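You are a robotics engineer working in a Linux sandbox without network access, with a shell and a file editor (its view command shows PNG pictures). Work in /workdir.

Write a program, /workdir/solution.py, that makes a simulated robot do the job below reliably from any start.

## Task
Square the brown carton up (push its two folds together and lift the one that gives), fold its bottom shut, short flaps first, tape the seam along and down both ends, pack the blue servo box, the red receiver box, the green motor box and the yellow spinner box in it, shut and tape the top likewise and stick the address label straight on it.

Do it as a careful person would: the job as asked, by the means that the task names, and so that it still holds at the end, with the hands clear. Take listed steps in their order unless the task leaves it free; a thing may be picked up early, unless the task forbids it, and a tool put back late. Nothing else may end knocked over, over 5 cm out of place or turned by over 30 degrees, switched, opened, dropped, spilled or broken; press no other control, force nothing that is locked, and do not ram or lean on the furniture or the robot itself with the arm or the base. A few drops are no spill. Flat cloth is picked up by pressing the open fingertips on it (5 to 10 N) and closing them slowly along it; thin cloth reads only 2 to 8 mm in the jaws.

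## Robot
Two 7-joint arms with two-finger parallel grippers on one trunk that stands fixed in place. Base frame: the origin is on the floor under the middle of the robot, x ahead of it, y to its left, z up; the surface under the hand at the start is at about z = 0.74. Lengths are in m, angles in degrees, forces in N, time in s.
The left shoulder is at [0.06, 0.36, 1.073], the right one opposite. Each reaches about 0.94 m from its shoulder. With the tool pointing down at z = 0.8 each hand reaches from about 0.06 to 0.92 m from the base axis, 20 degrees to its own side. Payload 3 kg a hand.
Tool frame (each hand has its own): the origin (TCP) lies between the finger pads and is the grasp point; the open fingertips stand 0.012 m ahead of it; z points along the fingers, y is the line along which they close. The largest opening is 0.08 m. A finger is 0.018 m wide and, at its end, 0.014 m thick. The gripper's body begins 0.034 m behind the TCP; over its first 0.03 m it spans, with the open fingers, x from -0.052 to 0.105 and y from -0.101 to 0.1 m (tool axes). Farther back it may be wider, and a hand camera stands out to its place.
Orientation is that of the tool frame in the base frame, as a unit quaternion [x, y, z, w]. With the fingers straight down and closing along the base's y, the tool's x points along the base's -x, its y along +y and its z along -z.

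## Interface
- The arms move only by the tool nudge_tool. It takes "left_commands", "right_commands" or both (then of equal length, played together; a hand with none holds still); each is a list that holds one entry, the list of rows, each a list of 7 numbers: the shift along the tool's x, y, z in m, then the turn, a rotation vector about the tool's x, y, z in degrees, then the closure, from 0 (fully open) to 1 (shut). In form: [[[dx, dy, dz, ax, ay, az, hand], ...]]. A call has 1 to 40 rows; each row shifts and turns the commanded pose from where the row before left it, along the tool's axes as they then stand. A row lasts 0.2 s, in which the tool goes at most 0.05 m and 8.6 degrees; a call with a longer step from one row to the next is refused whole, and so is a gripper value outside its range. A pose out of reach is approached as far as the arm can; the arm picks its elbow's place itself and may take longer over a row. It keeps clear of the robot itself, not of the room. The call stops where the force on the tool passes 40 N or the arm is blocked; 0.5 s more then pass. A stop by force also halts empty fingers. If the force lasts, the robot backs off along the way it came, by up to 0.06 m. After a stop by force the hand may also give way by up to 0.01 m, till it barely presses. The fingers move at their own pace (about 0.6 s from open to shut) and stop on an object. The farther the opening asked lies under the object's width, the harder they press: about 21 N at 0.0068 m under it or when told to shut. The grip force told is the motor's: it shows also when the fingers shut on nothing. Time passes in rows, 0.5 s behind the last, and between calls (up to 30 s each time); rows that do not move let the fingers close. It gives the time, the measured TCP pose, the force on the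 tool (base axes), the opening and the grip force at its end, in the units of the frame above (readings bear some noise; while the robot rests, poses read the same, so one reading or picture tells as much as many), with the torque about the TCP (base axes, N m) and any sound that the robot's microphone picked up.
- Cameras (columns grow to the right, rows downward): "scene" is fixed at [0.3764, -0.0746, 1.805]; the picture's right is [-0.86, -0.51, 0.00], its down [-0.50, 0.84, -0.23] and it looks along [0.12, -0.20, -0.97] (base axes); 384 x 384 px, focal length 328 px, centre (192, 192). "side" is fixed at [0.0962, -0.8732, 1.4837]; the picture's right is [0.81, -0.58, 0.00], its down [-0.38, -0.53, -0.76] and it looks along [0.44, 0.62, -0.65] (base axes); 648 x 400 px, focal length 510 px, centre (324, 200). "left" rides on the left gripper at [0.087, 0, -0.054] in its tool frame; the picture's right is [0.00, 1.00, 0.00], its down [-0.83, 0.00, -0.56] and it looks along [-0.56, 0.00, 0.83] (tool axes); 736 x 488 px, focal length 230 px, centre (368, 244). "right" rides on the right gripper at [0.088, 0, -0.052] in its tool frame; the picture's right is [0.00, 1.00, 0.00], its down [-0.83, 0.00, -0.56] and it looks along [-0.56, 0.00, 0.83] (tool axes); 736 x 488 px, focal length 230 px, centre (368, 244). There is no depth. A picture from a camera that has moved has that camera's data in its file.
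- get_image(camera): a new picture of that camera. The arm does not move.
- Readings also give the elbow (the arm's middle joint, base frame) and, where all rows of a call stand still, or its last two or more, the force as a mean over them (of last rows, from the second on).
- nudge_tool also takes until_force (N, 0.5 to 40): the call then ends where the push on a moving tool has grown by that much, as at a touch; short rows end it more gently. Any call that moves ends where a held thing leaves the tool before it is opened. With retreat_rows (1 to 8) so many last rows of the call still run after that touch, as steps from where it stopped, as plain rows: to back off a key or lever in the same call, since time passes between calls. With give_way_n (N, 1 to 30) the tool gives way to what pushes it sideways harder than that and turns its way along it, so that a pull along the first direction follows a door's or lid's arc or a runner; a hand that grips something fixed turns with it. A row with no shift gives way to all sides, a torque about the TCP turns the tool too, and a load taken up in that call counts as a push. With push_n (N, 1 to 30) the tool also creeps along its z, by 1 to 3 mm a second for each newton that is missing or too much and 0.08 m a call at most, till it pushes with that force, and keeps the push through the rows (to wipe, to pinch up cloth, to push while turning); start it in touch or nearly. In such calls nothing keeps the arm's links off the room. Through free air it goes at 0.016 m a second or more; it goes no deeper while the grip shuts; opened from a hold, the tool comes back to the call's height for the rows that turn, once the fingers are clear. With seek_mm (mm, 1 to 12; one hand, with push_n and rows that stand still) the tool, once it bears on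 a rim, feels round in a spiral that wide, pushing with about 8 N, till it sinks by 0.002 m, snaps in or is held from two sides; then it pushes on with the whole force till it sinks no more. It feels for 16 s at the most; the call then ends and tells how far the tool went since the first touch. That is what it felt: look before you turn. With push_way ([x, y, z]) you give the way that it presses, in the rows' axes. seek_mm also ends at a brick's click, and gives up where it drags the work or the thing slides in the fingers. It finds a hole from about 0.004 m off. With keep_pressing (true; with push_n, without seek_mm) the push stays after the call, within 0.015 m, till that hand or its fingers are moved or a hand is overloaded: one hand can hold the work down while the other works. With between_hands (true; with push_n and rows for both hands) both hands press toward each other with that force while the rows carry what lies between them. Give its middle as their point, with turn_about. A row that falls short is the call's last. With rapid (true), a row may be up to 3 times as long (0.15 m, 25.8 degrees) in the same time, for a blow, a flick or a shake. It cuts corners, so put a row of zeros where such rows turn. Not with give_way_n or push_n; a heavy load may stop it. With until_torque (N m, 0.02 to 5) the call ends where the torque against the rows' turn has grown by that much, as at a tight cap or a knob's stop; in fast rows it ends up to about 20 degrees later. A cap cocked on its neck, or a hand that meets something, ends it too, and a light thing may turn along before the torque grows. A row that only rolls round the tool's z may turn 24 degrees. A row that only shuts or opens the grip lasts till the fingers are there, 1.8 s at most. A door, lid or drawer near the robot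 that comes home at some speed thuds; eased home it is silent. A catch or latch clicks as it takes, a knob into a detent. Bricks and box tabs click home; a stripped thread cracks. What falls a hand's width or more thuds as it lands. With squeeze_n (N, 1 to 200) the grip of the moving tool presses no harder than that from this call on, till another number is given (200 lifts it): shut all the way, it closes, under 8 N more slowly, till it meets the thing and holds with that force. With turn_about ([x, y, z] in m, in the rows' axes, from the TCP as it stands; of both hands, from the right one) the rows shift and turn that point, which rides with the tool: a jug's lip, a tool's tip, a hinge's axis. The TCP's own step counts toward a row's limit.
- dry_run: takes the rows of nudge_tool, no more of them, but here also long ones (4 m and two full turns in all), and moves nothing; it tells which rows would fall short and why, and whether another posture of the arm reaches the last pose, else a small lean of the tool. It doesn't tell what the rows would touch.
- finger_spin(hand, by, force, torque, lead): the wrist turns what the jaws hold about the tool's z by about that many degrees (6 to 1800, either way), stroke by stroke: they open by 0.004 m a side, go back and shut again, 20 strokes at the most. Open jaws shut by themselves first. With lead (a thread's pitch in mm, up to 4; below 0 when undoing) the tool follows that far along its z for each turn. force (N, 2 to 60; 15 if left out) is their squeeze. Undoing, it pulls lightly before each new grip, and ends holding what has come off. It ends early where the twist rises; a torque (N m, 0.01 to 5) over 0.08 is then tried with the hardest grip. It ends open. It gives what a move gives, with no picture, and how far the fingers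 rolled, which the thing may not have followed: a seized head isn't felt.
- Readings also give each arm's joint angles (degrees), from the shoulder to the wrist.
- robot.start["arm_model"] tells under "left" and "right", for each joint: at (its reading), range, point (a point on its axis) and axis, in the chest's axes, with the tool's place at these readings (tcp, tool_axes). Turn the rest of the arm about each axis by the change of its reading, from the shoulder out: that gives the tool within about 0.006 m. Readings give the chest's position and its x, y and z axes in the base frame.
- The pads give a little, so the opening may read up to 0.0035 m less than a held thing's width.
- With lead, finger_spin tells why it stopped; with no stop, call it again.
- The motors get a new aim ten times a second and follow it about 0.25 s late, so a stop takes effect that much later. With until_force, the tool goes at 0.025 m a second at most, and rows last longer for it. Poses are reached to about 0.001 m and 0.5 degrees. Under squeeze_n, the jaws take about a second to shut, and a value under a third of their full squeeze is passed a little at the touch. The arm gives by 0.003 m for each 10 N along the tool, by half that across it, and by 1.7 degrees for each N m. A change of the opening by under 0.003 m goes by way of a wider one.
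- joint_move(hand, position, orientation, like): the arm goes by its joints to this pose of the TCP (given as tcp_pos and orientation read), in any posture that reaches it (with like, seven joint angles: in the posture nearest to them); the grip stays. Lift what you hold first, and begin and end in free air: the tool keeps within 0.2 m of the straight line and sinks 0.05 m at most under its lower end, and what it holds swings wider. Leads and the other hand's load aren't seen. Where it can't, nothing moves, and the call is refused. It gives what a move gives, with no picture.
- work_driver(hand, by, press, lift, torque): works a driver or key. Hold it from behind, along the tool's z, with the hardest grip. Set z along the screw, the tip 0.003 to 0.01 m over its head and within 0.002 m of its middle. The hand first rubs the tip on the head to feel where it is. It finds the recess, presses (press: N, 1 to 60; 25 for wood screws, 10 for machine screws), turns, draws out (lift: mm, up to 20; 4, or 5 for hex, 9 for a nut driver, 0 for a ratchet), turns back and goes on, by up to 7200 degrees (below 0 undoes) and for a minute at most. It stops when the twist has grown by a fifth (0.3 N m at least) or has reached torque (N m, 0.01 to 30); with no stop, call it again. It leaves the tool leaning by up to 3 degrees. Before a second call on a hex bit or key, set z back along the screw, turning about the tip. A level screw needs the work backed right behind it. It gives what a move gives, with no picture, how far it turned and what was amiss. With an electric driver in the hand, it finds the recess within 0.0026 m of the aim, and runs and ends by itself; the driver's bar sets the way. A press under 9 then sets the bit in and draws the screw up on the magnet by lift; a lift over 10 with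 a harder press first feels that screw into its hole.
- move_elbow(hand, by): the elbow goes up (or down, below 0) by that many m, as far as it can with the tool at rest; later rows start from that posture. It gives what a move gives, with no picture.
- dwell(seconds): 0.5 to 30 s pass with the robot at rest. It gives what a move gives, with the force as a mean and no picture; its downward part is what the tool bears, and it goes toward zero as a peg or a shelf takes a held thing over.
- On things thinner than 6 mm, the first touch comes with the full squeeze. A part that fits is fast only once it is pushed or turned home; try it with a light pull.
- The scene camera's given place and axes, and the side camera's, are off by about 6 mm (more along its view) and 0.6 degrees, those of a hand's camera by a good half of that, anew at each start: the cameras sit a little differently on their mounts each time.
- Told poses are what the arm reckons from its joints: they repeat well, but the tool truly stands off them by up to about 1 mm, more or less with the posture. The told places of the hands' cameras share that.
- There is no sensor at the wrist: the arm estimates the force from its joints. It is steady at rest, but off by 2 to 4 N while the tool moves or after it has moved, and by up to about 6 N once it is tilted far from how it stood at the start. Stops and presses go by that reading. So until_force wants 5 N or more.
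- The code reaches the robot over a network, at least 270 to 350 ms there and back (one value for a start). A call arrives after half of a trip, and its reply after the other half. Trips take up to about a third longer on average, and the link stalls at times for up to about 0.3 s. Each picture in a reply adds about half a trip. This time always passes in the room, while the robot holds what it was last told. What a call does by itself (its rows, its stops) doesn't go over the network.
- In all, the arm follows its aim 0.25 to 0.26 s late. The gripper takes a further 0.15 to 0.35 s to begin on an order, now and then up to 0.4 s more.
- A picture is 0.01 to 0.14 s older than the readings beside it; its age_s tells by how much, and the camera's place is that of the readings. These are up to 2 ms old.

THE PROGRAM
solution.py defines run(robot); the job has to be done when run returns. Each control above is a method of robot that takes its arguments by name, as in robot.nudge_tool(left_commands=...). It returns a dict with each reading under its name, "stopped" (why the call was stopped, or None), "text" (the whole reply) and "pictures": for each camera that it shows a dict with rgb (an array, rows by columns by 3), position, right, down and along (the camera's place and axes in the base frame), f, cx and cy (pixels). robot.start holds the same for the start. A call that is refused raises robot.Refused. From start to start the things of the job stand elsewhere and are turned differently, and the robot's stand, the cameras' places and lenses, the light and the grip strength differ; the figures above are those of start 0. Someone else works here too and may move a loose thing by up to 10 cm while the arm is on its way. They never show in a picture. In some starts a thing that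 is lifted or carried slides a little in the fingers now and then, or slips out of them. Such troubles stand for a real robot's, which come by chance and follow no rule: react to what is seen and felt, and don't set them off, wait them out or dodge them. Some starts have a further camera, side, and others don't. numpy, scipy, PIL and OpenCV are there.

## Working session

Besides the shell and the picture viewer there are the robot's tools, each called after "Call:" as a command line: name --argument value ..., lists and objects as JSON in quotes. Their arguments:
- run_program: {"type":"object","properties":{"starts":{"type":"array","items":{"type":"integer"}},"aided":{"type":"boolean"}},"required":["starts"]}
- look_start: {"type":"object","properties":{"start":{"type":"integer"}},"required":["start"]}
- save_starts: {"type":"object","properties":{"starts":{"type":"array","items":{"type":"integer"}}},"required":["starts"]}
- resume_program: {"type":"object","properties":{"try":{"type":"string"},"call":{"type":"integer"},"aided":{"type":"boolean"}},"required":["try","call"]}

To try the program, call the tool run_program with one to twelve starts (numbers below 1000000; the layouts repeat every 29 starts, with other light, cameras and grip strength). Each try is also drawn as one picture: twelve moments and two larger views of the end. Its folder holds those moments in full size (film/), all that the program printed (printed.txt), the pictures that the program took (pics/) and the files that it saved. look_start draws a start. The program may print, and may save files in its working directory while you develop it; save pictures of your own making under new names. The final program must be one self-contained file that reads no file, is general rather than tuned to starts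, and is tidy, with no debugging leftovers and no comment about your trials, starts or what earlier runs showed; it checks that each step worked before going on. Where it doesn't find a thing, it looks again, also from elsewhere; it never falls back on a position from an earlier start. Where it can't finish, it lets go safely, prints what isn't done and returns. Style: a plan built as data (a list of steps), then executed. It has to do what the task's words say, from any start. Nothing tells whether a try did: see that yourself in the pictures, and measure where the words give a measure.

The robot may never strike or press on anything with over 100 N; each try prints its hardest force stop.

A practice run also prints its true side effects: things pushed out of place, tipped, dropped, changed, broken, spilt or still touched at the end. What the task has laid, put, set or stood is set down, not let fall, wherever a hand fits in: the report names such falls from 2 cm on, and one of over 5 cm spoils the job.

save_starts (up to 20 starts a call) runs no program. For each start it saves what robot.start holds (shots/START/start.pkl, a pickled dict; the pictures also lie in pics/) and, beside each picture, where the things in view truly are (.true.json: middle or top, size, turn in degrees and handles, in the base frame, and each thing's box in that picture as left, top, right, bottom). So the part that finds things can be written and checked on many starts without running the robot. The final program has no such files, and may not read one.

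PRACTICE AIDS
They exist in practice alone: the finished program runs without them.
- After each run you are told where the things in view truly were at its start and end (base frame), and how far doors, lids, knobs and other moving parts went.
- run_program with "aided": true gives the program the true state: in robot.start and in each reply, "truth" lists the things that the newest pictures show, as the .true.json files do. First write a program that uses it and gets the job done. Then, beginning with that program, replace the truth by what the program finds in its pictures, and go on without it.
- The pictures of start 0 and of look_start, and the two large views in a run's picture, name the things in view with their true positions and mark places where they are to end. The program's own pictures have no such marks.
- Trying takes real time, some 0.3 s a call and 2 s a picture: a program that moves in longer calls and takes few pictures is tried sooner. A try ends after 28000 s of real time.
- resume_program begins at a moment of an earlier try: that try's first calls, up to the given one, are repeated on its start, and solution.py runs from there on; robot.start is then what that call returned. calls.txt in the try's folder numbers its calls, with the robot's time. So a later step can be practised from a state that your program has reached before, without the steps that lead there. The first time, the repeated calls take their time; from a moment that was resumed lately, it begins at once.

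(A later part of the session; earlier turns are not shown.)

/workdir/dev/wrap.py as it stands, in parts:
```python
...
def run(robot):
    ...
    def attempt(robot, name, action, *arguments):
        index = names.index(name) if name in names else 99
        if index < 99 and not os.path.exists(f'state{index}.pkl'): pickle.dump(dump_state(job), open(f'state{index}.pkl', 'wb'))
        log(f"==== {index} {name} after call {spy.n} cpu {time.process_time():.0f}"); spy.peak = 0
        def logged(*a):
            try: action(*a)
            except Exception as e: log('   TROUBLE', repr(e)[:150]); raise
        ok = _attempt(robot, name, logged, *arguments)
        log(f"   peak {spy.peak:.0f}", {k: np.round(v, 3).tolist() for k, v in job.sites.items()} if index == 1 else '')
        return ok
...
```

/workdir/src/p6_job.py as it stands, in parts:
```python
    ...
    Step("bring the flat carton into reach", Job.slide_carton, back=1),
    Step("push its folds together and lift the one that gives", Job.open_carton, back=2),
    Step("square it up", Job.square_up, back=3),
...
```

Call:
run_program --starts '[30,31,34,44,52,55,56,33]' --aided true

```text
start 30: the program ran to its end; ended at 242 s after 80 calls; force stops 0; side effects: none; picture: runs/082_start30/film.png
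truly, at the start (base frame, m): brown carton middle [0.538, -0.269, 0.742], turned -90.0 degrees; blue servo box middle [0.547, -0.08, 0.754], turned -88.0 degrees; brown carton inside top [0.494, -0.269, 0.818], turned -90.0 degrees; red receiver box middle [0.746, -0.027, 0.752], turned 109.0 degrees; green motor box middle [0.644, 0.008, 0.76], turned -89.0 degrees; yellow spinner box middle [0.544, 0.011, 0.758], turned -60.0 degrees; address label middle [0.743, -0.144, 0.815], turned -90.0 degrees; brown carton back wall middle [0.538, -0.419, 0.751], turned to 178.0 degrees (shut 90.0, open 0.0); brown carton right wall middle [0.538, -0.449, 0.744], turned to 2.0 degrees (shut 90.0, open 0.0); grey sock middle [0.561, 0.13, 0.769], its own corners (two of the hem, then the upper outer ends) [[0.535, 0.095, 0.745], [0.59, 0.147, 0.749], [0.548, 0.166, 0.75], [0.593, 0.171, 0.75]], the middle of its top edge [0.559, 0.091, 0.775], 21% lying open; brown carton back bottom flap middle [0.449, -0.419, 0.751], turned to 0.0 degrees (shut 90.0, open 0.0); brown carton right bottom flap middle [0.453, -0.449, 0.744], turned to -0.0 degrees (shut 90.0, open 0.0); yellow polishing cloth middle [0.383, 0.151, 0.763], its own corners [[0.462, 0.175, 0.743], [0.442, 0.101, 0.75], [0.401, 0.096, 0.741], [0.357, 0.234, 0.742]], 22% lying open; brown carton back top flap middle [0.627, -0.419, 0.751], turned to 0.0 degrees (shut 90.0, open 0.0); brown carton right top flap middle [0.623, -0.449, 0.744], turned to -0.0 degrees (shut 90.0, open 0.0); red tape gun middle [0.582, -0.66, 0.769], turned 10.0 degrees
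truly, at the end (base frame, m): brown carton middle [0.477, -0.309, 0.866], turned -90.0 degrees; blue servo box middle [0.436, -0.012, 0.754], turned -90.0 degrees; brown carton inside top [0.554, -0.309, 0.911], turned -90.0 degrees; red receiver box middle [0.746, -0.027, 0.752], turned 109.0 degrees; green motor box middle [0.644, 0.008, 0.76], turned -89.0 degrees; yellow spinner box middle [0.544, 0.011, 0.758], turned -60.0 degrees; address label middle [0.743, -0.144, 0.815], turned -90.0 degrees; brown carton left bottom flap middle [0.553, -0.203, 0.951], turned to 0.0 degrees (shut 90.0, open 0.0); brown carton right bottom flap middle [0.554, -0.417, 0.951], turned to -0.0 degrees (shut 90.0, open 0.0); brown carton back bottom flap middle [0.631, -0.31, 0.955], turned to 0.0 degrees (shut 90.0, open 0.0); brown carton front bottom flap middle [0.477, -0.309, 0.955], turned to 0.1 degrees (shut 90.0, open 0.0); brown carton left wall middle [0.553, -0.203, 0.866], turned to 89.3 degrees (shut 90.0, open 0.0); brown carton right wall middle [0.554, -0.417, 0.866], turned to 89.3 degrees (shut 90.0, open 0.0); brown carton back wall middle [0.631, -0.31, 0.866], turned to 90.7 degrees (shut 90.0, open 0.0); brown carton left top flap middle [0.553, -0.203, 0.782], turned to 0.0 degrees (shut 90.0, open 0.0); brown carton right top flap middle [0.554, -0.417, 0.782], turned to -0.0 degrees (shut 90.0, open 0.0)
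truly, parts that move: brown carton back wall turns from 90 (shut) to 0 (open) degrees: 178 at the start, 45 to 178 on the way, 90.7 at the end; brown carton right wall turns from 90 (shut) to 0 (open) degrees: 2 at the start, 2 to 135 on the way, 89.3 at the end; brown carton back bottom flap turns from 90 (shut) to 0 (open) degrees: 0 at the start, 0 to 0 on the way, 0 at the end; brown carton right bottom flap turns from 90 (shut) to 0 (open) degrees: -0 at the start, -0 to -0 on the way, -0 at the end; brown carton back top flap turns from 90 (shut) to 0 (open) degrees: 0 at the start, -0.1 to 0 on the way, -0.1 at the end; brown carton right top flap turns from 90 (shut) to 0 (open) degrees: -0 at the start, -0 to -0 on the way, -0 at the end; brown carton left bottom flap turns from 90 (shut) to 0 (open) degrees: 0 at the start, 0 to 0 on the way, 0 at the end; brown carton left wall turns from 90 (shut) to 0 (open) degrees: 2 at the start, 2 to 135 on the way, 89.3 at the end
The carton is packed, taped and labelled.

start 31: the program ran to its end; ended at 232 s after 89 calls; force stops 0; side effects: none; picture: runs/082_start31/film.png
truly, at the start (base frame, m): brown carton middle [0.495, -0.365, 0.742], turned -102.0 degrees; blue servo box middle [0.445, -0.037, 0.754], turned 117.0 degrees; brown carton inside top [0.451, -0.356, 0.818], turned -102.0 degrees; red receiver box middle [0.423, -0.156, 0.752], turned 101.0 degrees; green motor box middle [0.53, -0.148, 0.76], turned -72.0 degrees; yellow spinner box middle [0.638, -0.076, 0.758], turned -167.0 degrees; address label middle [0.737, -0.165, 0.815], turned -93.0 degrees; brown carton back bottom flap middle [0.378, -0.494, 0.751], turned to 0.0 degrees (shut 90.0, open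 0.0); brown carton front bottom flap middle [0.408, -0.348, 0.742], turned to 0.0 degrees (shut 90.0, open 0.0); brown carton back wall middle [0.465, -0.512, 0.751], turned to 178.0 degrees (shut 90.0, open 0.0); brown carton left bottom flap middle [0.417, -0.319, 0.748], turned to 0.0 degrees (shut 90.0, open 0.0); brown carton left wall middle [0.501, -0.336, 0.748], turned to 2.0 degrees (shut 90.0, open 0.0); grey sock middle [0.705, 0.076, 0.771], its own corners (two of the hem, then the upper outer ends) [[0.659, 0.096, 0.743], [0.695, 0.056, 0.754], [0.713, 0.084, 0.741], [0.73, 0.131, 0.742]], the middle of its top edge [0.713, 0.089, 0.83], 22% lying open; brown carton back top flap middle [0.552, -0.53, 0.751], turned to 0.0 degrees (shut 90.0, open 0.0); brown carton front top flap middle [0.582, -0.383, 0.742], turned to 0.0 degrees (shut 90.0, open 0.0); brown carton left top flap middle [0.584, -0.353, 0.748], turned to 0.0 degrees (shut 90.0, open 0.0)
truly, at the end (base frame, m): brown carton middle [0.476, -0.309, 0.866], turned -90.0 degrees; blue servo box middle [0.445, -0.037, 0.754], turned 117.0 degrees; brown carton inside top [0.553, -0.31, 0.911], turned -90.0 degrees; red receiver box middle [0.721, -0.04, 0.752], turned 180.0 degrees; green motor box middle [0.749, -0.645, 0.76], turned -91.0 degrees; yellow spinner box middle [0.638, -0.076, 0.758], turned -167.0 degrees; address label middle [0.737, -0.165, 0.815], turned -93.0 degrees; brown carton left bottom flap middle [0.553, -0.203, 0.951], turned to 0.0 degrees (shut 90.0, open 0.0); brown carton right bottom flap middle [0.552, -0.416, 0.951], turned to -0.0 degrees (shut 90.0, open 0.0); brown carton back bottom flap middle [0.63, -0.31, 0.955], turned to 0.0 degrees (shut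 90.0, open 0.0); brown carton front bottom flap middle [0.476, -0.309, 0.955], turned to 0.1 degrees (shut 90.0, open 0.0); brown carton left wall middle [0.553, -0.203, 0.866], turned to 89.9 degrees (shut 90.0, open 0.0); brown carton right wall middle [0.552, -0.416, 0.866], turned to 89.9 degrees (shut 90.0, open 0.0); brown carton back wall middle [0.63, -0.31, 0.866], turned to 90.1 degrees (shut 90.0, open 0.0); brown carton left top flap middle [0.553, -0.203, 0.782], turned to 0.0 degrees (shut 90.0, open 0.0); brown carton right top flap middle [0.552, -0.416, 0.782], turned to -0.0 degrees (shut 90.0, open 0.0)
truly, parts that move: brown carton back bottom flap turns from 90 (shut) to 0 (open) degrees: 0 at the start, 0 to 0 on the way, 0 at the end; brown carton front bottom flap turns from 90 (shut) to 0 (open) degrees: 0 at the start, 0 to 0.1 on the way, 0.1 at the end; brown carton back wall turns from 90 (shut) to 0 (open) degrees: 178 at the start, 45 to 178 on the way, 90.1 at the end; brown carton left bottom flap turns from 90 (shut) to 0 (open) degrees: 0 at the start, 0 to 0 on the way, 0 at the end; brown carton left wall turns from 90 (shut) to 0 (open) degrees: 2 at the start, 2 to 135 on the way, 89.9 at the end; brown carton back top flap turns from 90 (shut) to 0 (open) degrees: 0 at the start, 0 to 0 on the way, -0 at the end; brown carton front top flap turns from 90 (shut) to 0 (open) degrees: 0 at the start, 0 to 0.1 on the way, 0.1 at the end; brown carton left top flap turns from 90 (shut) to 0 (open) degrees: 0 at the start, 0 to 0 on the way, 0 at the end
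The carton is packed, taped and labelled.

start 34: the program ran to its end; ended at 209 s after 76 calls; force stops 0; side effects: none; picture: runs/082_start34/film.png
truly, at the start (base frame, m): blue servo box middle [0.595, -0.014, 0.754], turned 16.0 degrees; brown carton inside top [0.605, -0.214, 0.818], turned -104.0 degrees; red receiver box middle [0.506, -0.01, 0.752], turned -116.0 degrees; green motor box middle [0.744, -0.047, 0.76], turned -10.0 degrees; yellow spinner box middle [0.812, -0.286, 0.758], turned -15.0 degrees; address label middle [0.885, -0.134, 0.815], turned -70.0 degrees; yellow polishing cloth middle [0.483, 0.151, 0.763], its own corners [[0.562, 0.175, 0.743], [0.542, 0.101, 0.75], [0.501, 0.096, 0.741], [0.457, 0.234, 0.742]], 22% lying open; grey sock middle [0.661, 0.13, 0.769], its own corners (two of the hem, then the upper outer ends) [[0.635, 0.095, 0.745], [0.69, 0.147, 0.749], [0.648, 0.166, 0.75], [0.693, 0.171, 0.75]], the middle of its top edge [0.659, 0.091, 0.775], 21% lying open; brown carton back bottom flap middle [0.526, -0.349, 0.751], turned to 0.0 degrees (shut 90.0, open 0.0); brown carton right bottom flap middle [0.522, -0.379, 0.744], turned to -0.0 degrees (shut 90.0, open 0.0); brown carton back wall middle [0.612, -0.37, 0.751], turned to 178.0 degrees (shut 90.0, open 0.0); brown carton right wall middle [0.604, -0.4, 0.744], turned to 2.0 degrees (shut 90.0, open 0.0); brown carton front bottom flap middle [0.562, -0.203, 0.742], turned to 0.0 degrees (shut 90.0, open 0.0); brown carton left bottom flap middle [0.573, -0.175, 0.748], turned to 0.0 degrees (shut 90.0, open 0.0); grey sock middle [0.805, 0.126, 0.771], its own corners (two of the hem, then the upper outer ends) [[0.759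, 0.146, 0.743], [0.795, 0.106, 0.754], [0.813, 0.134, 0.741], [0.83, 0.181, 0.742]], the middle of its top edge [0.813, 0.139, 0.83], 22% lying open; brown carton back top flap middle [0.698, -0.392, 0.751], turned to 0.0 degrees (shut 90.0, open 0.0)
truly, at the end (base frame, m): brown carton middle [0.476, -0.309, 0.866], turned -90.0 degrees; blue servo box middle [0.595, -0.014, 0.754], turned 16.0 degrees; brown carton inside top [0.552, -0.309, 0.911], turned -90.0 degrees; red receiver box middle [0.676, 0.022, 0.752], turned 0.0 degrees; green motor box middle [0.744, -0.047, 0.76], turned -10.0 degrees; yellow spinner box middle [0.812, -0.286, 0.758], turned -15.0 degrees; address label middle [0.885, -0.134, 0.815], turned -70.0 degrees; brown carton left bottom flap middle [0.552, -0.203, 0.951], turned to 0.0 degrees (shut 90.0, open 0.0); brown carton right bottom flap middle [0.553, -0.417, 0.951], turned to 0.0 degrees (shut 90.0, open 0.0); brown carton back bottom flap middle [0.629, -0.311, 0.955], turned to 0.0 degrees (shut 90.0, open 0.0); brown carton front bottom flap middle [0.476, -0.309, 0.955], turned to 0.1 degrees (shut 90.0, open 0.0); brown carton left wall middle [0.552, -0.203, 0.866], turned to 89.2 degrees (shut 90.0, open 0.0); brown carton right wall middle [0.553, -0.417, 0.866], turned to 89.2 degrees (shut 90.0, open 0.0); brown carton back wall middle [0.629, -0.311, 0.866], turned to 90.8 degrees (shut 90.0, open 0.0); brown carton left top flap middle [0.552, -0.203, 0.782], turned to 0.0 degrees (shut 90.0, open 0.0); brown carton right top flap middle [0.553, -0.417, 0.782], turned to -0.0 degrees (shut 90.0, open 0.0)
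truly, parts that move: brown carton back bottom flap turns from 90 (shut) to 0 (open) degrees: 0 at the start, 0 to 0 on the way, 0 at the end; brown carton right bottom flap turns from 90 (shut) to 0 (open) degrees: -0 at the start, -0 to -0 on the way, 0 at the end; brown carton back wall turns from 90 (shut) to 0 (open) degrees: 178 at the start, 45 to 178 on the way, 90.8 at the end; brown carton right wall turns from 90 (shut) to 0 (open) degrees: 2 at the start, 2 to 135 on the way, 89.2 at the end; brown carton front bottom flap turns from 90 (shut) to 0 (open) degrees: 0 at the start, 0 to 0.1 on the way, 0.1 at the end; brown carton left bottom flap turns from 90 (shut) to 0 (open) degrees: 0 at the start, 0 to 0 on the way, 0 at the end; brown carton back top flap turns from 90 (shut) to 0 (open) degrees: 0 at the start, 0 to 0.5 on the way, 0.5 at the end; brown carton right top flap turns from 90 (shut) to 0 (open) degrees: -0 at the start, -0 to -0 on the way, -0 at the end
The carton is packed, taped and labelled.

start 44: the program ran to its end; ended at 392 s after 149 calls; force stops 1, the hardest at 40 N; side effects: none; picture: runs/082_start44/film.png
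truly, at the start (base frame, m): brown carton middle [0.533, -0.306, 0.742], turned -68.0 degrees; blue servo box middle [0.482, -0.072, 0.754], turned 104.0 degrees; brown carton inside top [0.492, -0.323, 0.818], turned -68.0 degrees; red receiver box middle [0.403, 0.028, 0.752], turned 22.0 degrees; green motor box middle [0.663, -0.072, 0.76], turned 156.0 degrees; yellow spinner box middle [0.57, -0.01, 0.758], turned 27.0 degrees; address label middle [0.771, -0.064, 0.815], turned -110.0 degrees; grey sock middle [0.561, 0.13, 0.769], its own corners (two of the hem, then the upper outer ends) [[0.535, 0.095, 0.745], [0.59, 0.147, 0.749], [0.548, 0.166, 0.75], [0.593, 0.171, 0.75]], the middle of its top edge [0.559, 0.091, 0.775], 21% lying open; yellow polishing cloth middle [0.383, 0.151, 0.763], its own corners [[0.462, 0.175, 0.743], [0.442, 0.101, 0.75], [0.401, 0.096, 0.741], [0.357, 0.234, 0.742]], 22% lying open; brown carton left bottom flap middle [0.443, -0.311, 0.748], turned to 0.0 degrees (shut 90.0, open 0.0); brown carton front bottom flap middle [0.451, -0.34, 0.742], turned to 0.0 degrees (shut 90.0, open 0.0); brown carton left wall middle [0.522, -0.278, 0.748], turned to 2.0 degrees (shut 90.0, open 0.0); grey sock middle [0.705, 0.126, 0.771], its own corners (two of the hem, then the upper outer ends) [[0.659, 0.146, 0.743], [0.695, 0.106, 0.754], [0.713, 0.134, 0.741], [0.73, 0.181, 0.742]], the middle of its top edge [0.713, 0.139, 0.83], 22% lying open; brown carton back bottom flap middle [0.508, -0.479, 0.751], turned to 0.0 degrees (shut 90.0, open 0.0); brown carton right bottom flap middle [0.523, -0.505, 0.744], turned to -0.0 degrees (shut 90.0, open 0.0); brown carton back wall middle [0.59, -0.445, 0.751], turned to 178.0 degrees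 (shut 90.0, open 0.0)
truly, at the end (base frame, m): brown carton middle [0.476, -0.31, 0.866], turned -89.0 degrees; blue servo box middle [0.662, 0.032, 0.754], turned -180.0 degrees; brown carton inside top [0.553, -0.309, 0.911], turned -89.0 degrees; red receiver box middle [0.403, 0.028, 0.752], turned 22.0 degrees; green motor box middle [0.663, -0.072, 0.76], turned 156.0 degrees; yellow spinner box middle [0.57, -0.01, 0.758], turned 27.0 degrees; address label middle [0.771, -0.064, 0.815], turned -110.0 degrees; brown carton left bottom flap middle [0.552, -0.203, 0.951], turned to 0.0 degrees (shut 90.0, open 0.0); brown carton right bottom flap middle [0.554, -0.417, 0.951], turned to 0.0 degrees (shut 90.0, open 0.0); brown carton back bottom flap middle [0.63, -0.31, 0.955], turned to 0.0 degrees (shut 90.0, open 0.0); brown carton front bottom flap middle [0.477, -0.31, 0.955], turned to 0.2 degrees (shut 90.0, open 0.0); brown carton left wall middle [0.552, -0.203, 0.866], turned to 89.0 degrees (shut 90.0, open 0.0); brown carton right wall middle [0.555, -0.417, 0.866], turned to 89.0 degrees (shut 90.0, open 0.0); brown carton back wall middle [0.63, -0.31, 0.866], turned to 91.0 degrees (shut 90.0, open 0.0); brown carton left top flap middle [0.552, -0.203, 0.782], turned to 0.0 degrees (shut 90.0, open 0.0); brown carton right top flap middle [0.554, -0.417, 0.782], turned to -0.0 degrees (shut 90.0, open 0.0)
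truly, parts that move: brown carton left bottom flap turns from 90 (shut) to 0 (open) degrees: 0 at the start, 0 to 0 on the way, 0 at the end; brown carton front bottom flap turns from 90 (shut) to 0 (open) degrees: 0 at the start, 0 to 0.2 on the way, 0.2 at the end; brown carton left wall turns from 90 (shut) to 0 (open) degrees: 2 at the start, 2 to 135 on the way, 89 at the end; brown carton back bottom flap turns from 90 (shut) to 0 (open) degrees: 0 at the start, 0 to 0 on the way, 0 at the end; brown carton right bottom flap turns from 90 (shut) to 0 (open) degrees: -0 at the start, -0 to -0 on the way, 0 at the end; brown carton back wall turns from 90 (shut) to 0 (open) degrees: 178 at the start, 45 to 178 on the way, 91 at the end; brown carton back top flap turns from 90 (shut) to 0 (open) degrees: 0 at the start, 0 to 0.1 on the way, 0.1 at the end; brown carton right wall turns from 90 (shut) to 0 (open) degrees: 2 at the start, 2 to 135 on the way, 89 at the end
While trying to bring the flat carton into reach: the flat carton didn't follow the fingers
While trying to square it up: stopped in row 19 (right hand): the force on the tool passed its limit at 40 N (the readings are from after the stop); the commanded pose is now the measured one
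The carton is packed, taped and labelled.

start 52: the program ran to its end; ended at 377 s after 149 calls; force stops 0; side effects: none; picture: runs/082_start52/film.png
truly, at the start (base frame, m): brown carton middle [0.499, -0.297, 0.742], turned -79.0 degrees; blue servo box middle [0.434, -0.108, 0.754], turned -172.0 degrees; brown carton inside top [0.455, -0.305, 0.818], turned -79.0 degrees; red receiver box middle [0.601, -0.004, 0.752], turned -130.0 degrees; green motor box middle [0.55, -0.13, 0.76], turned 85.0 degrees; yellow spinner box middle [0.642, -0.137, 0.758], turned -81.0 degrees; address label middle [0.743, -0.144, 0.815], turned -90.0 degrees; brown carton front bottom flap middle [0.412, -0.313, 0.742], turned to 0.0 degrees (shut 90.0, open 0.0); brown carton left bottom flap middle [0.41, -0.283, 0.748], turned to 0.0 degrees (shut 90.0, open 0.0); brown carton back bottom flap middle [0.44, -0.46, 0.751], turned to 0.0 degrees (shut 90.0, open 0.0); brown carton left wall middle [0.493, -0.267, 0.748], turned to 2.0 degrees (shut 90.0, open 0.0); brown carton back wall middle [0.527, -0.444, 0.751], turned to 178.0 degrees (shut 90.0, open 0.0); yellow polishing cloth middle [0.383, 0.151, 0.763], its own corners [[0.462, 0.175, 0.743], [0.442, 0.101, 0.75], [0.401, 0.096, 0.741], [0.357, 0.234, 0.742]], 22% lying open; grey sock middle [0.561, 0.13, 0.769], its own corners (two of the hem, then the upper outer ends) [[0.535, 0.095, 0.745], [0.59, 0.147, 0.749], [0.548, 0.166, 0.75], [0.593, 0.171, 0.75]], the middle of its top edge [0.559, 0.091, 0.775], 21% lying open; brown carton left top flap middle [0.577, -0.251, 0.748], turned to 0.0 degrees (shut 90.0, open 0.0); brown carton front top flap middle [0.586, -0.28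, 0.742], turned to 0.0 degrees (shut 90.0, open 0.0)
truly, at the end (base frame, m): brown carton middle [0.475, -0.309, 0.866], turned -89.0 degrees; blue servo box middle [0.395, -0.647, 0.754], turned -180.0 degrees; brown carton inside top [0.552, -0.308, 0.911], turned -89.0 degrees; red receiver box middle [0.601, -0.004, 0.752], turned -130.0 degrees; green motor box middle [0.411, -0.012, 0.76], turned 90.0 degrees; yellow spinner box middle [0.707, -0.023, 0.758], turned -180.0 degrees; address label middle [0.743, -0.144, 0.815], turned -90.0 degrees; brown carton left bottom flap middle [0.55, -0.203, 0.951], turned to 0.0 degrees (shut 90.0, open 0.0); brown carton right bottom flap middle [0.553, -0.417, 0.951], turned to -0.0 degrees (shut 90.0, open 0.0); brown carton back bottom flap middle [0.629, -0.311, 0.955], turned to 0.0 degrees (shut 90.0, open 0.0); brown carton front bottom flap middle [0.475, -0.309, 0.955], turned to 0.1 degrees (shut 90.0, open 0.0); brown carton left wall middle [0.55, -0.203, 0.866], turned to 88.4 degrees (shut 90.0, open 0.0); brown carton right wall middle [0.554, -0.417, 0.866], turned to 88.4 degrees (shut 90.0, open 0.0); brown carton back wall middle [0.629, -0.311, 0.866], turned to 91.6 degrees (shut 90.0, open 0.0); brown carton left top flap middle [0.55, -0.203, 0.782], turned to 0.0 degrees (shut 90.0, open 0.0); brown carton right top flap middle [0.553, -0.417, 0.782], turned to -0.0 degrees (shut 90.0, open 0.0)
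truly, parts that move: brown carton front bottom flap turns from 90 (shut) to 0 (open) degrees: 0 at the start, 0 to 0.1 on the way, 0.1 at the end; brown carton left bottom flap turns from 90 (shut) to 0 (open) degrees: 0 at the start, 0 to 0 on the way, 0 at the end; brown carton back bottom flap turns from 90 (shut) to 0 (open) degrees: 0 at the start, 0 to 0 on the way, 0 at the end; brown carton left wall turns from 90 (shut) to 0 (open) degrees: 2 at the start, 2 to 135 on the way, 88.4 at the end; brown carton back wall turns from 90 (shut) to 0 (open) degrees: 178 at the start, 45 to 178 on the way, 91.6 at the end; brown carton left top flap turns from 90 (shut) to 0 (open) degrees: 0 at the start, 0 to 0 on the way, 0 at the end; brown carton front top flap turns from 90 (shut) to 0 (open) degrees: 0 at the start, 0 to 0.1 on the way, 0.1 at the end; brown carton back top flap turns from 90 (shut) to 0 (open) degrees: 0 at the start, 0 to 0.2 on the way, 0.2 at the end
While trying to bring the flat carton into reach: the flat carton didn't follow the fingers
The carton is packed, taped and labelled.

start 55: the program ran to its end; ended at 209 s after 76 calls; force stops 0; side effects: none; picture: runs/082_start55/film.png
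truly, at the start (base frame, m): brown carton middle [0.526, -0.308, 0.742], turned -86.0 degrees; blue servo box middle [0.592, 0.007, 0.754], turned 124.0 degrees; brown carton inside top [0.482, -0.311, 0.818], turned -86.0 degrees; red receiver box middle [0.537, -0.09, 0.752], turned -36.0 degrees; green motor box middle [0.45, -0.122, 0.76], turned 152.0 degrees; yellow spinner box middle [0.807, -0.049, 0.758], turned -94.0 degrees; address label middle [0.646, -0.113, 0.815], turned -85.0 degrees; brown carton left bottom flap middle [0.44, -0.283, 0.748], turned to 0.0 degrees (shut 90.0, open 0.0); brown carton front bottom flap middle [0.438, -0.314, 0.742], turned to 0.0 degrees (shut 90.0, open 0.0); brown carton left wall middle [0.525, -0.278, 0.748], turned to 2.0 degrees (shut 90.0, open 0.0); brown carton back bottom flap middle [0.447, -0.463, 0.751], turned to 0.0 degrees (shut 90.0, open 0.0); grey sock middle [0.561, 0.13, 0.769], its own corners (two of the hem, then the upper outer ends) [[0.535, 0.095, 0.745], [0.59, 0.147, 0.749], [0.548, 0.166, 0.75], [0.593, 0.171, 0.75]], the middle of its top edge [0.559, 0.091, 0.775], 21% lying open; brown carton back wall middle [0.536, -0.458, 0.751], turned to 178.0 degrees (shut 90.0, open 0.0); brown carton right bottom flap middle [0.453, -0.493, 0.744], turned to -0.0 degrees (shut 90.0, open 0.0); brown carton right wall middle [0.538, -0.488, 0.744], turned to 2.0 degrees (shut 90.0, open 0.0); brown carton left top flap middle [0.609, -0.273, 0.748], turned to 0.0 degrees (shut 90.0, open 0.0)
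truly, at the end (base frame, m): brown carton middle [0.445, -0.31, 0.866], turned -90.0 degrees; blue servo box middle [0.592, 0.007, 0.754], turned 124.0 degrees; brown carton inside top [0.522, -0.31, 0.911], turned -90.0 degrees; red receiver box middle [0.537, -0.09, 0.752], turned -36.0 degrees; green motor box middle [0.693, 0.013, 0.76], turned 179.0 degrees; yellow spinner box middle [0.807, -0.049, 0.758], turned -94.0 degrees; address label middle [0.646, -0.113, 0.815], turned -85.0 degrees; brown carton left bottom flap middle [0.522, -0.203, 0.951], turned to 0.0 degrees (shut 90.0, open 0.0); brown carton right bottom flap middle [0.522, -0.417, 0.951], turned to -0.0 degrees (shut 90.0, open 0.0); brown carton back bottom flap middle [0.599, -0.31, 0.955], turned to 0.0 degrees (shut 90.0, open 0.0); brown carton front bottom flap middle [0.446, -0.31, 0.955], turned to 0.2 degrees (shut 90.0, open 0.0); brown carton left wall middle [0.522, -0.203, 0.866], turned to 89.7 degrees (shut 90.0, open 0.0); brown carton right wall middle [0.522, -0.417, 0.866], turned to 89.7 degrees (shut 90.0, open 0.0); brown carton back wall middle [0.599, -0.31, 0.866], turned to 90.3 degrees (shut 90.0, open 0.0); brown carton left top flap middle [0.522, -0.203, 0.782], turned to 0.0 degrees (shut 90.0, open 0.0); brown carton right top flap middle [0.522, -0.417, 0.782], turned to -0.0 degrees (shut 90.0, open 0.0)
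truly, parts that move: brown carton left bottom flap turns from 90 (shut) to 0 (open) degrees: 0 at the start, 0 to 0 on the way, 0 at the end; brown carton front bottom flap turns from 90 (shut) to 0 (open) degrees: 0 at the start, 0 to 0.2 on the way, 0.2 at the end; brown carton left wall turns from 90 (shut) to 0 (open) degrees: 2 at the start, 2 to 135 on the way, 89.7 at the end; brown carton back bottom flap turns from 90 (shut) to 0 (open) degrees: 0 at the start, 0 to 0 on the way, 0 at the end; brown carton back wall turns from 90 (shut) to 0 (open) degrees: 178 at the start, 45 to 178 on the way, 90.3 at the end; brown carton right bottom flap turns from 90 (shut) to 0 (open) degrees: -0 at the start, -0 to -0 on the way, -0 at the end; brown carton right wall turns from 90 (shut) to 0 (open) degrees: 2 at the start, 2 to 135 on the way, 89.7 at the end; brown carton left top flap turns from 90 (shut) to 0 (open) degrees: 0 at the start, 0 to 0 on the way, 0 at the end
The carton is packed, taped and labelled.

start 56: the program ran to its end; ended at 257 s after 102 calls; force stops 0; side effects: none; picture: runs/082_start56/film.png
truly, at the start (base frame, m): brown carton middle [0.507, -0.287, 0.742], turned -83.0 degrees; blue servo box middle [0.55, -0.107, 0.754], turned 169.0 degrees; brown carton inside top [0.463, -0.292, 0.818], turned -83.0 degrees; red receiver box middle [0.779, 0.005, 0.752], turned 6.0 degrees; green motor box middle [0.655, -0.074, 0.76], turned -168.0 degrees; yellow spinner box middle [0.458, -0.037, 0.758], turned -170.0 degrees; address label middle [0.774, -0.12, 0.815], turned -97.0 degrees; brown carton front bottom flap middle [0.419, -0.297, 0.742], turned to 0.0 degrees (shut 90.0, open 0.0);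 brown carton left bottom flap middle [0.419, -0.266, 0.748], turned to 0.0 degrees (shut 90.0, open 0.0); brown carton back bottom flap middle [0.436, -0.446, 0.751], turned to 0.0 degrees (shut 90.0, open 0.0); grey sock middle [0.561, 0.13, 0.769], its own corners (two of the hem, then the upper outer ends) [[0.535, 0.095, 0.745], [0.59, 0.147, 0.749], [0.548, 0.166, 0.75], [0.593, 0.171, 0.75]], the middle of its top edge [0.559, 0.091, 0.775], 21% lying open; yellow polishing cloth middle [0.383, 0.151, 0.763], its own corners [[0.462, 0.175, 0.743], [0.442, 0.101, 0.75], [0.401, 0.096, 0.741], [0.357, 0.234, 0.742]], 22% lying open; brown carton right bottom flap middle [0.443, -0.475, 0.744], turned to -0.0 degrees (shut 90.0, open 0.0); brown carton left wall middle [0.504, -0.257, 0.748], turned to 2.0 degrees (shut 90.0, open 0.0); brown carton back wall middle [0.524, -0.435, 0.751], turned to 178.0 degrees (shut 90.0, open 0.0); brown carton right wall middle [0.528, -0.466, 0.744], turned to 2.0 degrees (shut 90.0, open 0.0)
truly, at the end (base frame, m): brown carton middle [0.456, -0.301, 0.866], turned -90.0 degrees; blue servo box middle [0.617, 0.013, 0.754], turned 180.0 degrees; brown carton inside top [0.533, -0.301, 0.911], turned -90.0 degrees; red receiver box middle [0.736, 0.0, 0.752], turned 0.0 degrees; green motor box middle [0.655, -0.074, 0.76], turned -168.0 degrees; yellow spinner box middle [0.409, 0.016, 0.758], turned -180.0 degrees; address label middle [0.774, -0.12, 0.815], turned -97.0 degrees; brown carton left bottom flap middle [0.533, -0.194, 0.951], turned to 0.0 degrees (shut 90.0, open 0.0); brown carton right bottom flap middle [0.533, -0.407, 0.951], turned to -0.0 degrees (shut 90.0, open 0.0); brown carton back bottom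 flap middle [0.61, -0.3, 0.955], turned to 0.0 degrees (shut 90.0, open 0.0); brown carton front bottom flap middle [0.456, -0.301, 0.955], turned to 0.2 degrees (shut 90.0, open 0.0); brown carton left wall middle [0.533, -0.194, 0.866], turned to 90.0 degrees (shut 90.0, open 0.0); brown carton right wall middle [0.533, -0.407, 0.866], turned to 90.0 degrees (shut 90.0, open 0.0); brown carton back wall middle [0.61, -0.3, 0.866], turned to 90.0 degrees (shut 90.0, open 0.0); brown carton left top flap middle [0.533, -0.194, 0.782], turned to 0.0 degrees (shut 90.0, open 0.0); brown carton right top flap middle [0.533, -0.407, 0.782], turned to -0.0 degrees (shut 90.0, open 0.0)
truly, parts that move: brown carton front bottom flap turns from 90 (shut) to 0 (open) degrees: 0 at the start, 0 to 0.2 on the way, 0.2 at the end; brown carton left bottom flap turns from 90 (shut) to 0 (open) degrees: 0 at the start, 0 to 0 on the way, 0 at the end; brown carton back bottom flap turns from 90 (shut) to 0 (open) degrees: 0 at the start, 0 to 0 on the way, 0 at the end; brown carton right bottom flap turns from 90 (shut) to 0 (open) degrees: -0 at the start, -0 to -0 on the way, -0 at the end; brown carton left wall turns from 90 (shut) to 0 (open) degrees: 2 at the start, 2 to 135 on the way, 90 at the end; brown carton back wall turns from 90 (shut) to 0 (open) degrees: 178 at the start, 45 to 178 on the way, 90 at the end; brown carton right wall turns from 90 (shut) to 0 (open) degrees: 2 at the start, 2 to 135 on the way, 90 at the end; brown carton back top flap turns from 90 (shut) to 0 (open) degrees: 0 at the start, 0 to 0 on the way, 0 at the end
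The carton is packed, taped and labelled.

start 33: the program ran to its end; ended at 342 s after 132 calls; force stops 0; side effects: none; picture: runs/082_start33/film.png
truly, at the start (base frame, m): brown carton middle [0.534, -0.374, 0.742], turned -77.0 degrees; blue servo box middle [0.671, -0.114, 0.754], turned 22.0 degrees; brown carton inside top [0.49, -0.384, 0.818], turned -77.0 degrees; red receiver box middle [0.479, -0.192, 0.752], turned -135.0 degrees; green motor box middle [0.59, -0.209, 0.76], turned 124.0 degrees; yellow spinner box middle [0.547, -0.111, 0.758], turned -78.0 degrees; address label middle [0.767, -0.169, 0.815], turned -92.0 degrees; brown carton front bottom flap middle [0.447, -0.394, 0.742], turned to 0.0 degrees (shut 90.0, open 0.0); brown carton left bottom flap middle [0.444, -0.364, 0.748], turned to 0.0 degrees (shut 90.0, open 0.0); brown carton back bottom flap middle [0.481, -0.54, 0.751], turned to 0.0 degrees (shut 90.0, open 0.0); grey sock middle [0.561, 0.03, 0.769], its own corners (two of the hem, then the upper outer ends) [[0.535, -0.005, 0.745], [0.59, 0.047, 0.749], [0.548, 0.066, 0.75], [0.593, 0.071, 0.75]], the middle of its top edge [0.559, -0.009, 0.775], 21% lying open; brown carton left wall middle [0.527, -0.345, 0.748], turned to 2.0 degrees (shut 90.0, open 0.0); brown carton right bottom flap middle [0.492, -0.569, 0.744], turned to -0.0 degrees (shut 90.0, open 0.0); brown carton back wall middle [0.568, -0.52, 0.751], turned to 178.0 degrees (shut 90.0, open 0.0); grey sock middle [0.705, 0.026, 0.771], its own corners (two of the hem, then the upper outer ends) [[0.659, 0.046, 0.743], [0.695, 0.006, 0.754], [0.713, 0.034, 0.741], [0.73, 0.081, 0.742]], the middle of its top edge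 [0.713, 0.039, 0.83], 22% lying open; brown carton right wall middle [0.575, -0.549, 0.744], turned to 2.0 degrees (shut 90.0, open 0.0)
truly, at the end (base frame, m): brown carton middle [0.476, -0.31, 0.866], turned -89.0 degrees; blue servo box middle [0.671, -0.114, 0.754], turned 22.0 degrees; brown carton inside top [0.553, -0.308, 0.911], turned -89.0 degrees; red receiver box middle [0.393, -0.645, 0.752], turned 180.0 degrees; green motor box middle [0.451, -0.735, 0.76], turned 90.0 degrees; yellow spinner box middle [0.394, -0.068, 0.758], turned -90.0 degrees; address label middle [0.767, -0.169, 0.815], turned -92.0 degrees; brown carton left bottom flap middle [0.551, -0.204, 0.951], turned to 0.0 degrees (shut 90.0, open 0.0); brown carton right bottom flap middle [0.554, -0.417, 0.951], turned to -0.0 degrees (shut 90.0, open 0.0); brown carton back bottom flap middle [0.63, -0.311, 0.955], turned to 0.0 degrees (shut 90.0, open 0.0); brown carton front bottom flap middle [0.476, -0.31, 0.955], turned to 0.2 degrees (shut 90.0, open 0.0); brown carton left wall middle [0.551, -0.204, 0.866], turned to 88.4 degrees (shut 90.0, open 0.0); brown carton right wall middle [0.554, -0.417, 0.866], turned to 88.4 degrees (shut 90.0, open 0.0); brown carton back wall middle [0.63, -0.311, 0.866], turned to 91.6 degrees (shut 90.0, open 0.0); brown carton left top flap middle [0.551, -0.204, 0.782], turned to 0.0 degrees (shut 90.0, open 0.0); brown carton right top flap middle [0.554, -0.417, 0.782], turned to -0.0 degrees (shut 90.0, open 0.0)
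truly, parts that move: brown carton front bottom flap turns from 90 (shut) to 0 (open) degrees: 0 at the start, 0 to 0.2 on the way, 0.2 at the end; brown carton left bottom flap turns from 90 (shut) to 0 (open) degrees: 0 at the start, 0 to 0 on the way, 0 at the end; brown carton back bottom flap turns from 90 (shut) to 0 (open) degrees: 0 at the start, 0 to 0 on the way, 0 at the end; brown carton left wall turns from 90 (shut) to 0 (open) degrees: 2 at the start, 2 to 135 on the way, 88.4 at the end; brown carton right bottom flap turns from 90 (shut) to 0 (open) degrees: -0 at the start, -0 to -0 on the way, -0 at the end; brown carton back wall turns from 90 (shut) to 0 (open) degrees: 178 at the start, 45 to 178 on the way, 91.6 at the end; brown carton right wall turns from 90 (shut) to 0 (open) degrees: 2 at the start, 2 to 135 on the way, 88.4 at the end; brown carton back top flap turns from 90 (shut) to 0 (open) degrees: 0 at the start, 0 to 0 on the way, 0 at the end
While trying to make room: the green box isn't where it was
The carton is packed, taped and labelled.
```

```bash
cd /workdir; cp -r src /tmp/w/src_082; for s in 30 31 33 34 44 52 55 56; do echo "-- $s"; grep -E "^====|TROUBLE|BAD|SEE|peak" runs/082_start$s/log.txt | cut -c1-150 | grep -vE "^==== [015]" | tr '\n' ';' | sed 's/  */ /g; s/after call //g; s/cpu [0-9]*//g; s/push its folds together and lift the one that gives/open/; s/bring the flat carton into reach/slide/g' | cut -c1-1300; echo; done
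```

```text
-- 30
 peak 4 ; peak 2 {'lying': [0.52, -0.3, 0.0], 'bottom up': [0.565, -0.31, 0.0], 'top up': [0.545, -0.315, 0.0]};==== 2 slide 29 ; SEE 537,-266 y0.2 a3 sk0 q0.73 err -1.4,2.6 y0.2 true 2; SEE 520,-300 y0.2 a3 sk0 q0.71 err -1.8,2.4 y0.2 true 2; peak 19 ;==== 3 open 41 ; SEE 519,-301 y0.2 a26 sk0 q0.60 err -2.2,-1.0 y0.2 true 24; peak 25 ;==== 4 square it up 54 ; SEE 519,-325 y0.3 a90 sk0 q0.59 err -0.6,-1.8 y0.3 true 88; peak 15 ; SEE 552,-311 y90.6 a3,-4,-0,2 sk-2 q0.68 err -1.9,-2.0 y0.6 true -0,0,0,0; peak 11 ;

-- 31
 peak 3 ; peak 3 {'lying': [0.52, -0.3, 0.0], 'bottom up': [0.565, -0.32, 0.0], 'top up': [0.545, -0.315, 0.0]};==== 2 slide 38 ; SEE 494,-366 y-11.1 a2 sk0 q0.82 err -1.5,-1.0 y0.9 true 2; SEE 521,-306 y-1.7 a2 sk0 q0.89 err -0.7,-0.8 y0.3 true 2; peak 23 ;==== 3 open 50 ; SEE 521,-307 y-1.4 a24 sk0 q0.65 err -0.6,-1.2 y0.6 true 24; peak 25 ;==== 4 square it up 63 ; SEE 520,-327 y-1.4 a88 sk0 q0.72 err 1.1,-1.4 y-0.4 true 88; peak 13 ; SEE 553,-312 y90.2 a2,0,2,-0 sk-0 q0.72 err 0.3,-2.0 y0.2 true -0,0,0,0; peak 10 ;

-- 33
 peak 3 ; TROUBLE Trouble("the green box isn't where it was"); peak 3 {'lying': [0.53, -0.3, 0.0], 'bottom up': [0.565, -0.31, 0.0], 'top up': [0.545, -0.335, 0.0]};==== 99 find the things again 29 ; SEE 534,-374 y13.3 a3 sk0 q0.83 err -0.4,-0.1 y0.3 true 2; peak 2 ; peak 3 {'lying': [0.53, -0.3, 0.0], 'bottom up': [0.565, -0.31, 0.0], 'top up': [0.545, -0.315, 0.0]};==== 2 slide 81 ; SEE 533,-374 y13.3 a3 sk0 q0.82 err -0.7,-0.3 y0.3 true 2; SEE 531,-308 y2.6 a3 sk0 q0.87 err -0.4,0.4 y0.6 true 2; peak 21 ;==== 3 open 93 ; SEE 531,-310 y2.4 a25 sk0 q0.69 err -0.0,-0.5 y0.4 true 24; peak 26 ;==== 4 square it up 106 ; SEE 531,-331 y2.0 a89 sk0 q0.65 err 0.8,-1.1 y0.0 true 88; peak 14 ; SEE 551,-312 y90.9 a3,-1,0,1 sk-2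 q0.73 err -1.5,-1.1 y-0.1 true -0,0,0,0; peak 11 ;

-- 34
 peak 4 ; peak 4 {'lying': [0.54, -0.26, 10.0], 'bottom up': [0.565, -0.31, 0.0], 'top up': [0.555, -0.315, 0.0]};==== 2 slide 25 ; SEE 648,-225 y-14.2 a2 sk0 q0.65 err -0.1,0.2 y-0.2 true 2; SEE 545,-258 y8.9 a2 sk0 q0.56 err -0.2,1.2 y0.9 true 2; peak 22 ;==== 3 open 37 ; SEE 545,-260 y8.4 a25 sk0 q0.55 err 0.4,-0.7 y0.4 true 24; peak 23 ;==== 4 square it up 50 ; SEE 547,-280 y8.5 a88 sk0 q0.68; peak 15 ; SEE 552,-310 y90.1 a1,1,-0,1 sk-1 q0.75 err -0.7,-0.2 y0.1 true 0,0,0,0; peak 8 ;

-- 44
 peak 3 ; peak 2 {'lying': [0.52, -0.28, 0.0], 'bottom up': [0.565, -0.31, 0.0], 'top up': [0.525, -0.315, 0.0]};==== 2 slide 25 ; SEE 533,-307 y22.5 a2 sk0 q0.78 err -0.0,-0.9 y0.5 true 2; SEE 508,-282 y11.3 a2 sk0 q0.79 err -1.1,-0.6 y0.3 true 2; TROUBLE Trouble("the flat carton didn't follow the fingers"); peak 22 ;==== 99 find the things again 37 ; SEE 508,-281 y11.3 a2 sk0 q0.80 err -0.7,-0.5 y0.3 true 2; peak 2 ; peak 0 {'lying': [0.52, -0.28, 0.0], 'bottom up': [0.565, -0.31, 0.0], 'top up': [0.525, -0.315, 0.0]};==== 2 slide 59 ; SEE 508,-282 y11.3 a2 sk0 q0.80 err -0.8,-0.8 y0.3 true 2; SEE 518,-279 y2.8 a2 sk0 q0.80 err -0.6,-0.9 y-0.2 true 2; peak 22 ;==== 3 open 71 ; SEE 520,-282 y2.8 a26 sk0 q0.64 err 0.9,-2.0 y-0.2 true 24; peak 25 ;==== 4 square it up 84 ; TROUBLE Trouble('stopped in row 19 (right hand): the force on the tool passed its limit at 40 N (the readings are from after the stop); the command; peak 14 ;==== 99 find the things again 93 ; SEE 513,-227 y3.0 a68 sk0 q0.72 err -2.8,-0.7 y-0.0 true 68; peak 4 ; peak 0 {'lying': [0.518, -0.279, 2.786], 'bottom up': [0.565, -0.31, 0.0], 'top up': [0.525, -0.315, 0.0]};==== 2 slide 120 ; SEE 518,-228 y3.0 a68 sk0 q0.74 err 1.7,-2.1 y0.0 true 68; peak 2 ;====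 3 push its folds together and lift the one that gives 123

-- 52
 peak 2 ; peak 3 {'lying': [0.52, -0.3, -5.0], 'bottom up': [0.565, -0.31, 0.0], 'top up': [0.545, -0.315, 0.0]};==== 2 slide 38 ; SEE 499,-296 y11.2 a2 sk0 q0.85 err -0.4,0.6 y0.2 true 2; SEE 506,-298 y5.7 a2 sk0 q0.88 err -0.6,0.7 y0.7 true 2; TROUBLE Trouble("the flat carton didn't follow the fingers"); peak 25 ;==== 99 find the things again 50 ; SEE 506,-298 y5.7 a2 sk0 q0.87 err -0.6,0.6 y0.7 true 2; peak 2 ; peak 0 {'lying': [0.52, -0.3, -5.0], 'bottom up': [0.565, -0.31, 0.0], 'top up': [0.545, -0.315, 0.0]};==== 2 slide 72 ; SEE 506,-298 y5.7 a2 sk0 q0.89 err -0.5,0.5 y0.7 true 2; SEE 510,-299 y2.6 a2 sk0 q0.88 err -0.0,0.5 y0.6 true 2; peak 26 ;==== 3 open 110 ; SEE 510,-301 y2.6 a26 sk0 q0.57 err -0.3,-1.4 y0.6 true 24; peak 26 ;==== 4 square it up 123 ; SEE 507,-320 y1.4 a88 sk0 q0.60 err -1.9,0.8 y-1.6 true 88; peak 16 ; SEE 553,-311 y91.1 a3,1,2,-0 sk-2 q0.64 err 0.8,-0.8 y0.1 true -0,0,0,0; peak 9 ;

-- 55
 peak 2 ; peak 4 {'lying': [0.46, -0.31, 5.0], 'bottom up': [0.535, -0.31, 5.0], 'top up': [0.505, -0.335, 0.0]};==== 2 slide 25 ; SEE 526,-308 y3.8 a3 sk0 q0.83 err -0.0,-0.4 y-0.2 true 2; SEE 461,-311 y5.1 a3 sk0 q0.80 err -0.9,0.5 y0.1 true 2; peak 22 ;==== 3 open 37 ; SEE 463,-312 y5.1 a24 sk0 q0.71 err 1.0,-1.3 y0.1 true 24; peak 26 ;==== 4 square it up 50 ; SEE 464,-332 y5.3 a88 sk0 q0.69 err 0.6,-0.4 y0.3 true 88; peak 15 ; SEE 522,-311 y89.9 a1,2,1,-0 sk0 q0.74 err 0.3,-0.8 y-0.1 true -0,0,0,0; peak 12 ;

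-- 56
 peak 3 ; peak 3 {'lying': [0.5, -0.25, 0.0], 'bottom up': [0.545, -0.3, 5.0], 'top up': [0.515, -0.325, 0.0]};==== 2 slide 51 ; SEE 507,-286 y6.5 a3 sk0 q0.86 err -0.4,0.6 y-0.5 true 2; SEE 501,-252 y0.6 a3 sk0 q0.88 err -0.7,0.2 y-0.4 true 2; peak 23 ;==== 3 open 63 ; SEE 501,-253 y0.5 a25 sk0 q0.72 err -1.0,-1.3 y-0.5 true 24; peak 25 ;==== 4 square it up 76 ; SEE 500,-274 y0.4 a88 sk0 q0.65 err -0.9,-1.2 y0.4 true 88; peak 14 ; SEE 533,-301 y90.1 a2,-0,-0,1 sk-0 q0.72 err -0.4,-0.9 y0.1 true -0,0,0,0; peak 9 ;
```

```bash
cd /tmp/w; W=200 T=1 ./l 082:44 84 96; echo; W=200 ./l 082:31 63 76; grep -n "def gap" -A6 /workdir/src/p1*.py; grep -n "def slide" -A14 /workdir/src/p4*.py
```

```text
[84] get_i see_carton:1440 ## Rw=24 
   SEE 520,-282 y2.8 a26 sk0 q0.64 err 0.9,-2.0 y-0.2 true 24
   peak 25 
==== 4 square it up after call 84 cpu 43
[85] take_folds:1597 t219 |L 514,-154,855 F-2,-1,0 w0.0 |R 530,-505,915 F0,-0,0 w80.0
   FIT card 519,-281 2.6 q0.61 d -1,1 -0.2
[88] take_folds:1599 t222 |L 513,-155,762 F0,-0,-0 w0.0 |R 531,-506,824 F0,-0,2 w80.0
[89] take_folds:1600 t225 |L 514,-168,754 F-1,-0,-0 w0.0 |R 531,-488,816 F0,-0,-0 w80.0 ## C[520,-284,742 y-87 t0] 
[90] square_up:1633 t231 |L 514,-164,759 F-1,3,-2 w0.0 |R 526,-386,895 F1,-3,1 w80.0 ## C[520,-285,742 y-87 t0] Bw=102 Lw=78 Rw=78 
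[91] square_up:1634 t233 |R 526,-372,895 F-2,-6,12 w80.0 ## C[520,-292,742 y-87 t0] Bw=93 Lw=87 Rw=87 
[92] square_up:1635 t236 |L 506,-25,958 F1,-1,0 w0.0 ## C[521,-292,742 y-87 t0] Bw=92 Lw=88 Rw=88 
[93] square_up:1636 t241 |R 524,-311,875 F2,0,4 w80.0 STOP stopped in row 19 (right hand): the force on the tool passed its limit at 40 N (the readings are from after the stop) ## C[521,-295,742 y-87 
   TROUBLE Trouble('stopped in row 19 (right hand): the force on the tool passed its limit at 40 N (the readings are from after the stop); the commanded pose is 
   peak 14 
==== 99 find the things again after call 93 cpu 43
[94] let_go:1988 t243 |L 507,-26,958 F0,-0,-0 w0.0 |R 524,-312,875 F1,0,4 w80.0
[95] draw_off:1979 t244 |L 507,-25,958 F0,-0,-1 w12.1
[96] draw_off:1981 t246 |L 506,-14,995 F-1,0,-2 w12.1

[63] get_i see_carton:1440 ## Rw=24 
   SEE 521,-307 y-1.4 a24 sk0 q0.65 err -0.6,-1.2 y0.6 true 24
   peak 25 
==== 4 square it up after call 63 cpu 28
[64] take_folds:1597 t160 |L 524,-179,854 F0,-0,-2 w0.0 |R 516,-532,913 F1,2,-0 w79.8
   FIT card 521,-307 -1.7 q0.61 d -1,0 -0.4
[67] take_folds:1599 t163 |L 525,-181,762 F1,0,-2 w0.0 |R 517,-531,821 F1,0,0 w79.8
[68] take_folds:1600 t166 |L 524,-194,753 F2,-0,-2 w0.0 |R 517,-514,813 F1,0,-1 w79.8 ## C[522,-309,742 y-92 t0] 
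[69] square_up:1633 t172 |L 525,-189,759 F-0,2,-1 w0.0 |R 519,-411,895 F2,-1,1 w80.0 ## C[521,-309,742 y-92 t0] Bw=102 Lw=78 Rw=78 
[70] square_up:1634 t174 |R 520,-397,894 F-2,-5,12 w80.0 ## C[521,-316,742 y-91 t0] Bw=93 Lw=87 Rw=87 
[71] square_up:1635 t178 |L 527,-50,958 F1,-0,-1 w0.0
[72] square_up:1636 t183 |R 521,-332,850 F2,0,5 w80.0 ## C[519,-337,742 y-91 t0] Bw=45 Lw=135 Rw=135 
[73] dwell square_up:1637 t187 |L 527,-50,958 F2,1,-2 w0.0 |R 521,-332,850 F2,0,4 w80.0
[74] square_up:1639 t192 |R 519,-430,961 F2,0,-1 w79.8 ## C[519,-326,742 y-91 t0] Bw=92 Lw=88 Rw=88 
[75] see_carton:1440 t198 |L 476,-223,1030 F-0,0,-1 w80.0 |R 566,-445,1030 F2,1,-1 w79.8
   SEE 520,-327 y-1.4 a88 sk0 q0.72 err 1.1,-1.4 y-0.4 true 88
   peak 13 
==== 5 stand it bottom up after call 77 cpu 29
126:def gap(site, other):
127-    return np.linalg.norm(np.subtract(site, other) * (1, 1, 0.002))
128-
129-
130-def moved(pose, shift):
131-    return pose[0] + shift, pose[1]
132-
251:    def slide(self, start, goal):
252-        """The sites through which the flat carton is best drawn from one site to another."""
253-        points, fixtures = thinned(filled(tube_shape(2))), self.fixtures()
254-        first, last = beside(start, 0, -0.075), beside(goal, 0, -0.075)
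255-        ways = [np.vstack([np.linspace(first, first + (last - first) * shares + vec(*detour, 0), 7),
256-                           np.linspace(first + (last - first) * shares + vec(*detour, 0), last, 7)[1:]])
257-                for shares in ((0.5, 0.5, 0.5), (0.7, 0.7, 0.1), (0.1, 0.1, 0.9), (1, 0, 0.5), (0, 1, 0.5))
258-                for detour in ((0, 0), (-0.025, 0), (0, 0.02), (0, -0.02))]
259-
260-        def cost(way):
261-            room = clearance(np.array([at(beside(site, 0, 0.075), points) for site in way]), fixtures)
262-            return np.sum(lack(0.015, room)) + 0.05 * np.linalg.norm(np.diff(way[:, :2], axis=0), axis=1).sum()
263-
264-        return [beside(site, 0, 0.075) for site in min(ways, key=cost)]
265-
```

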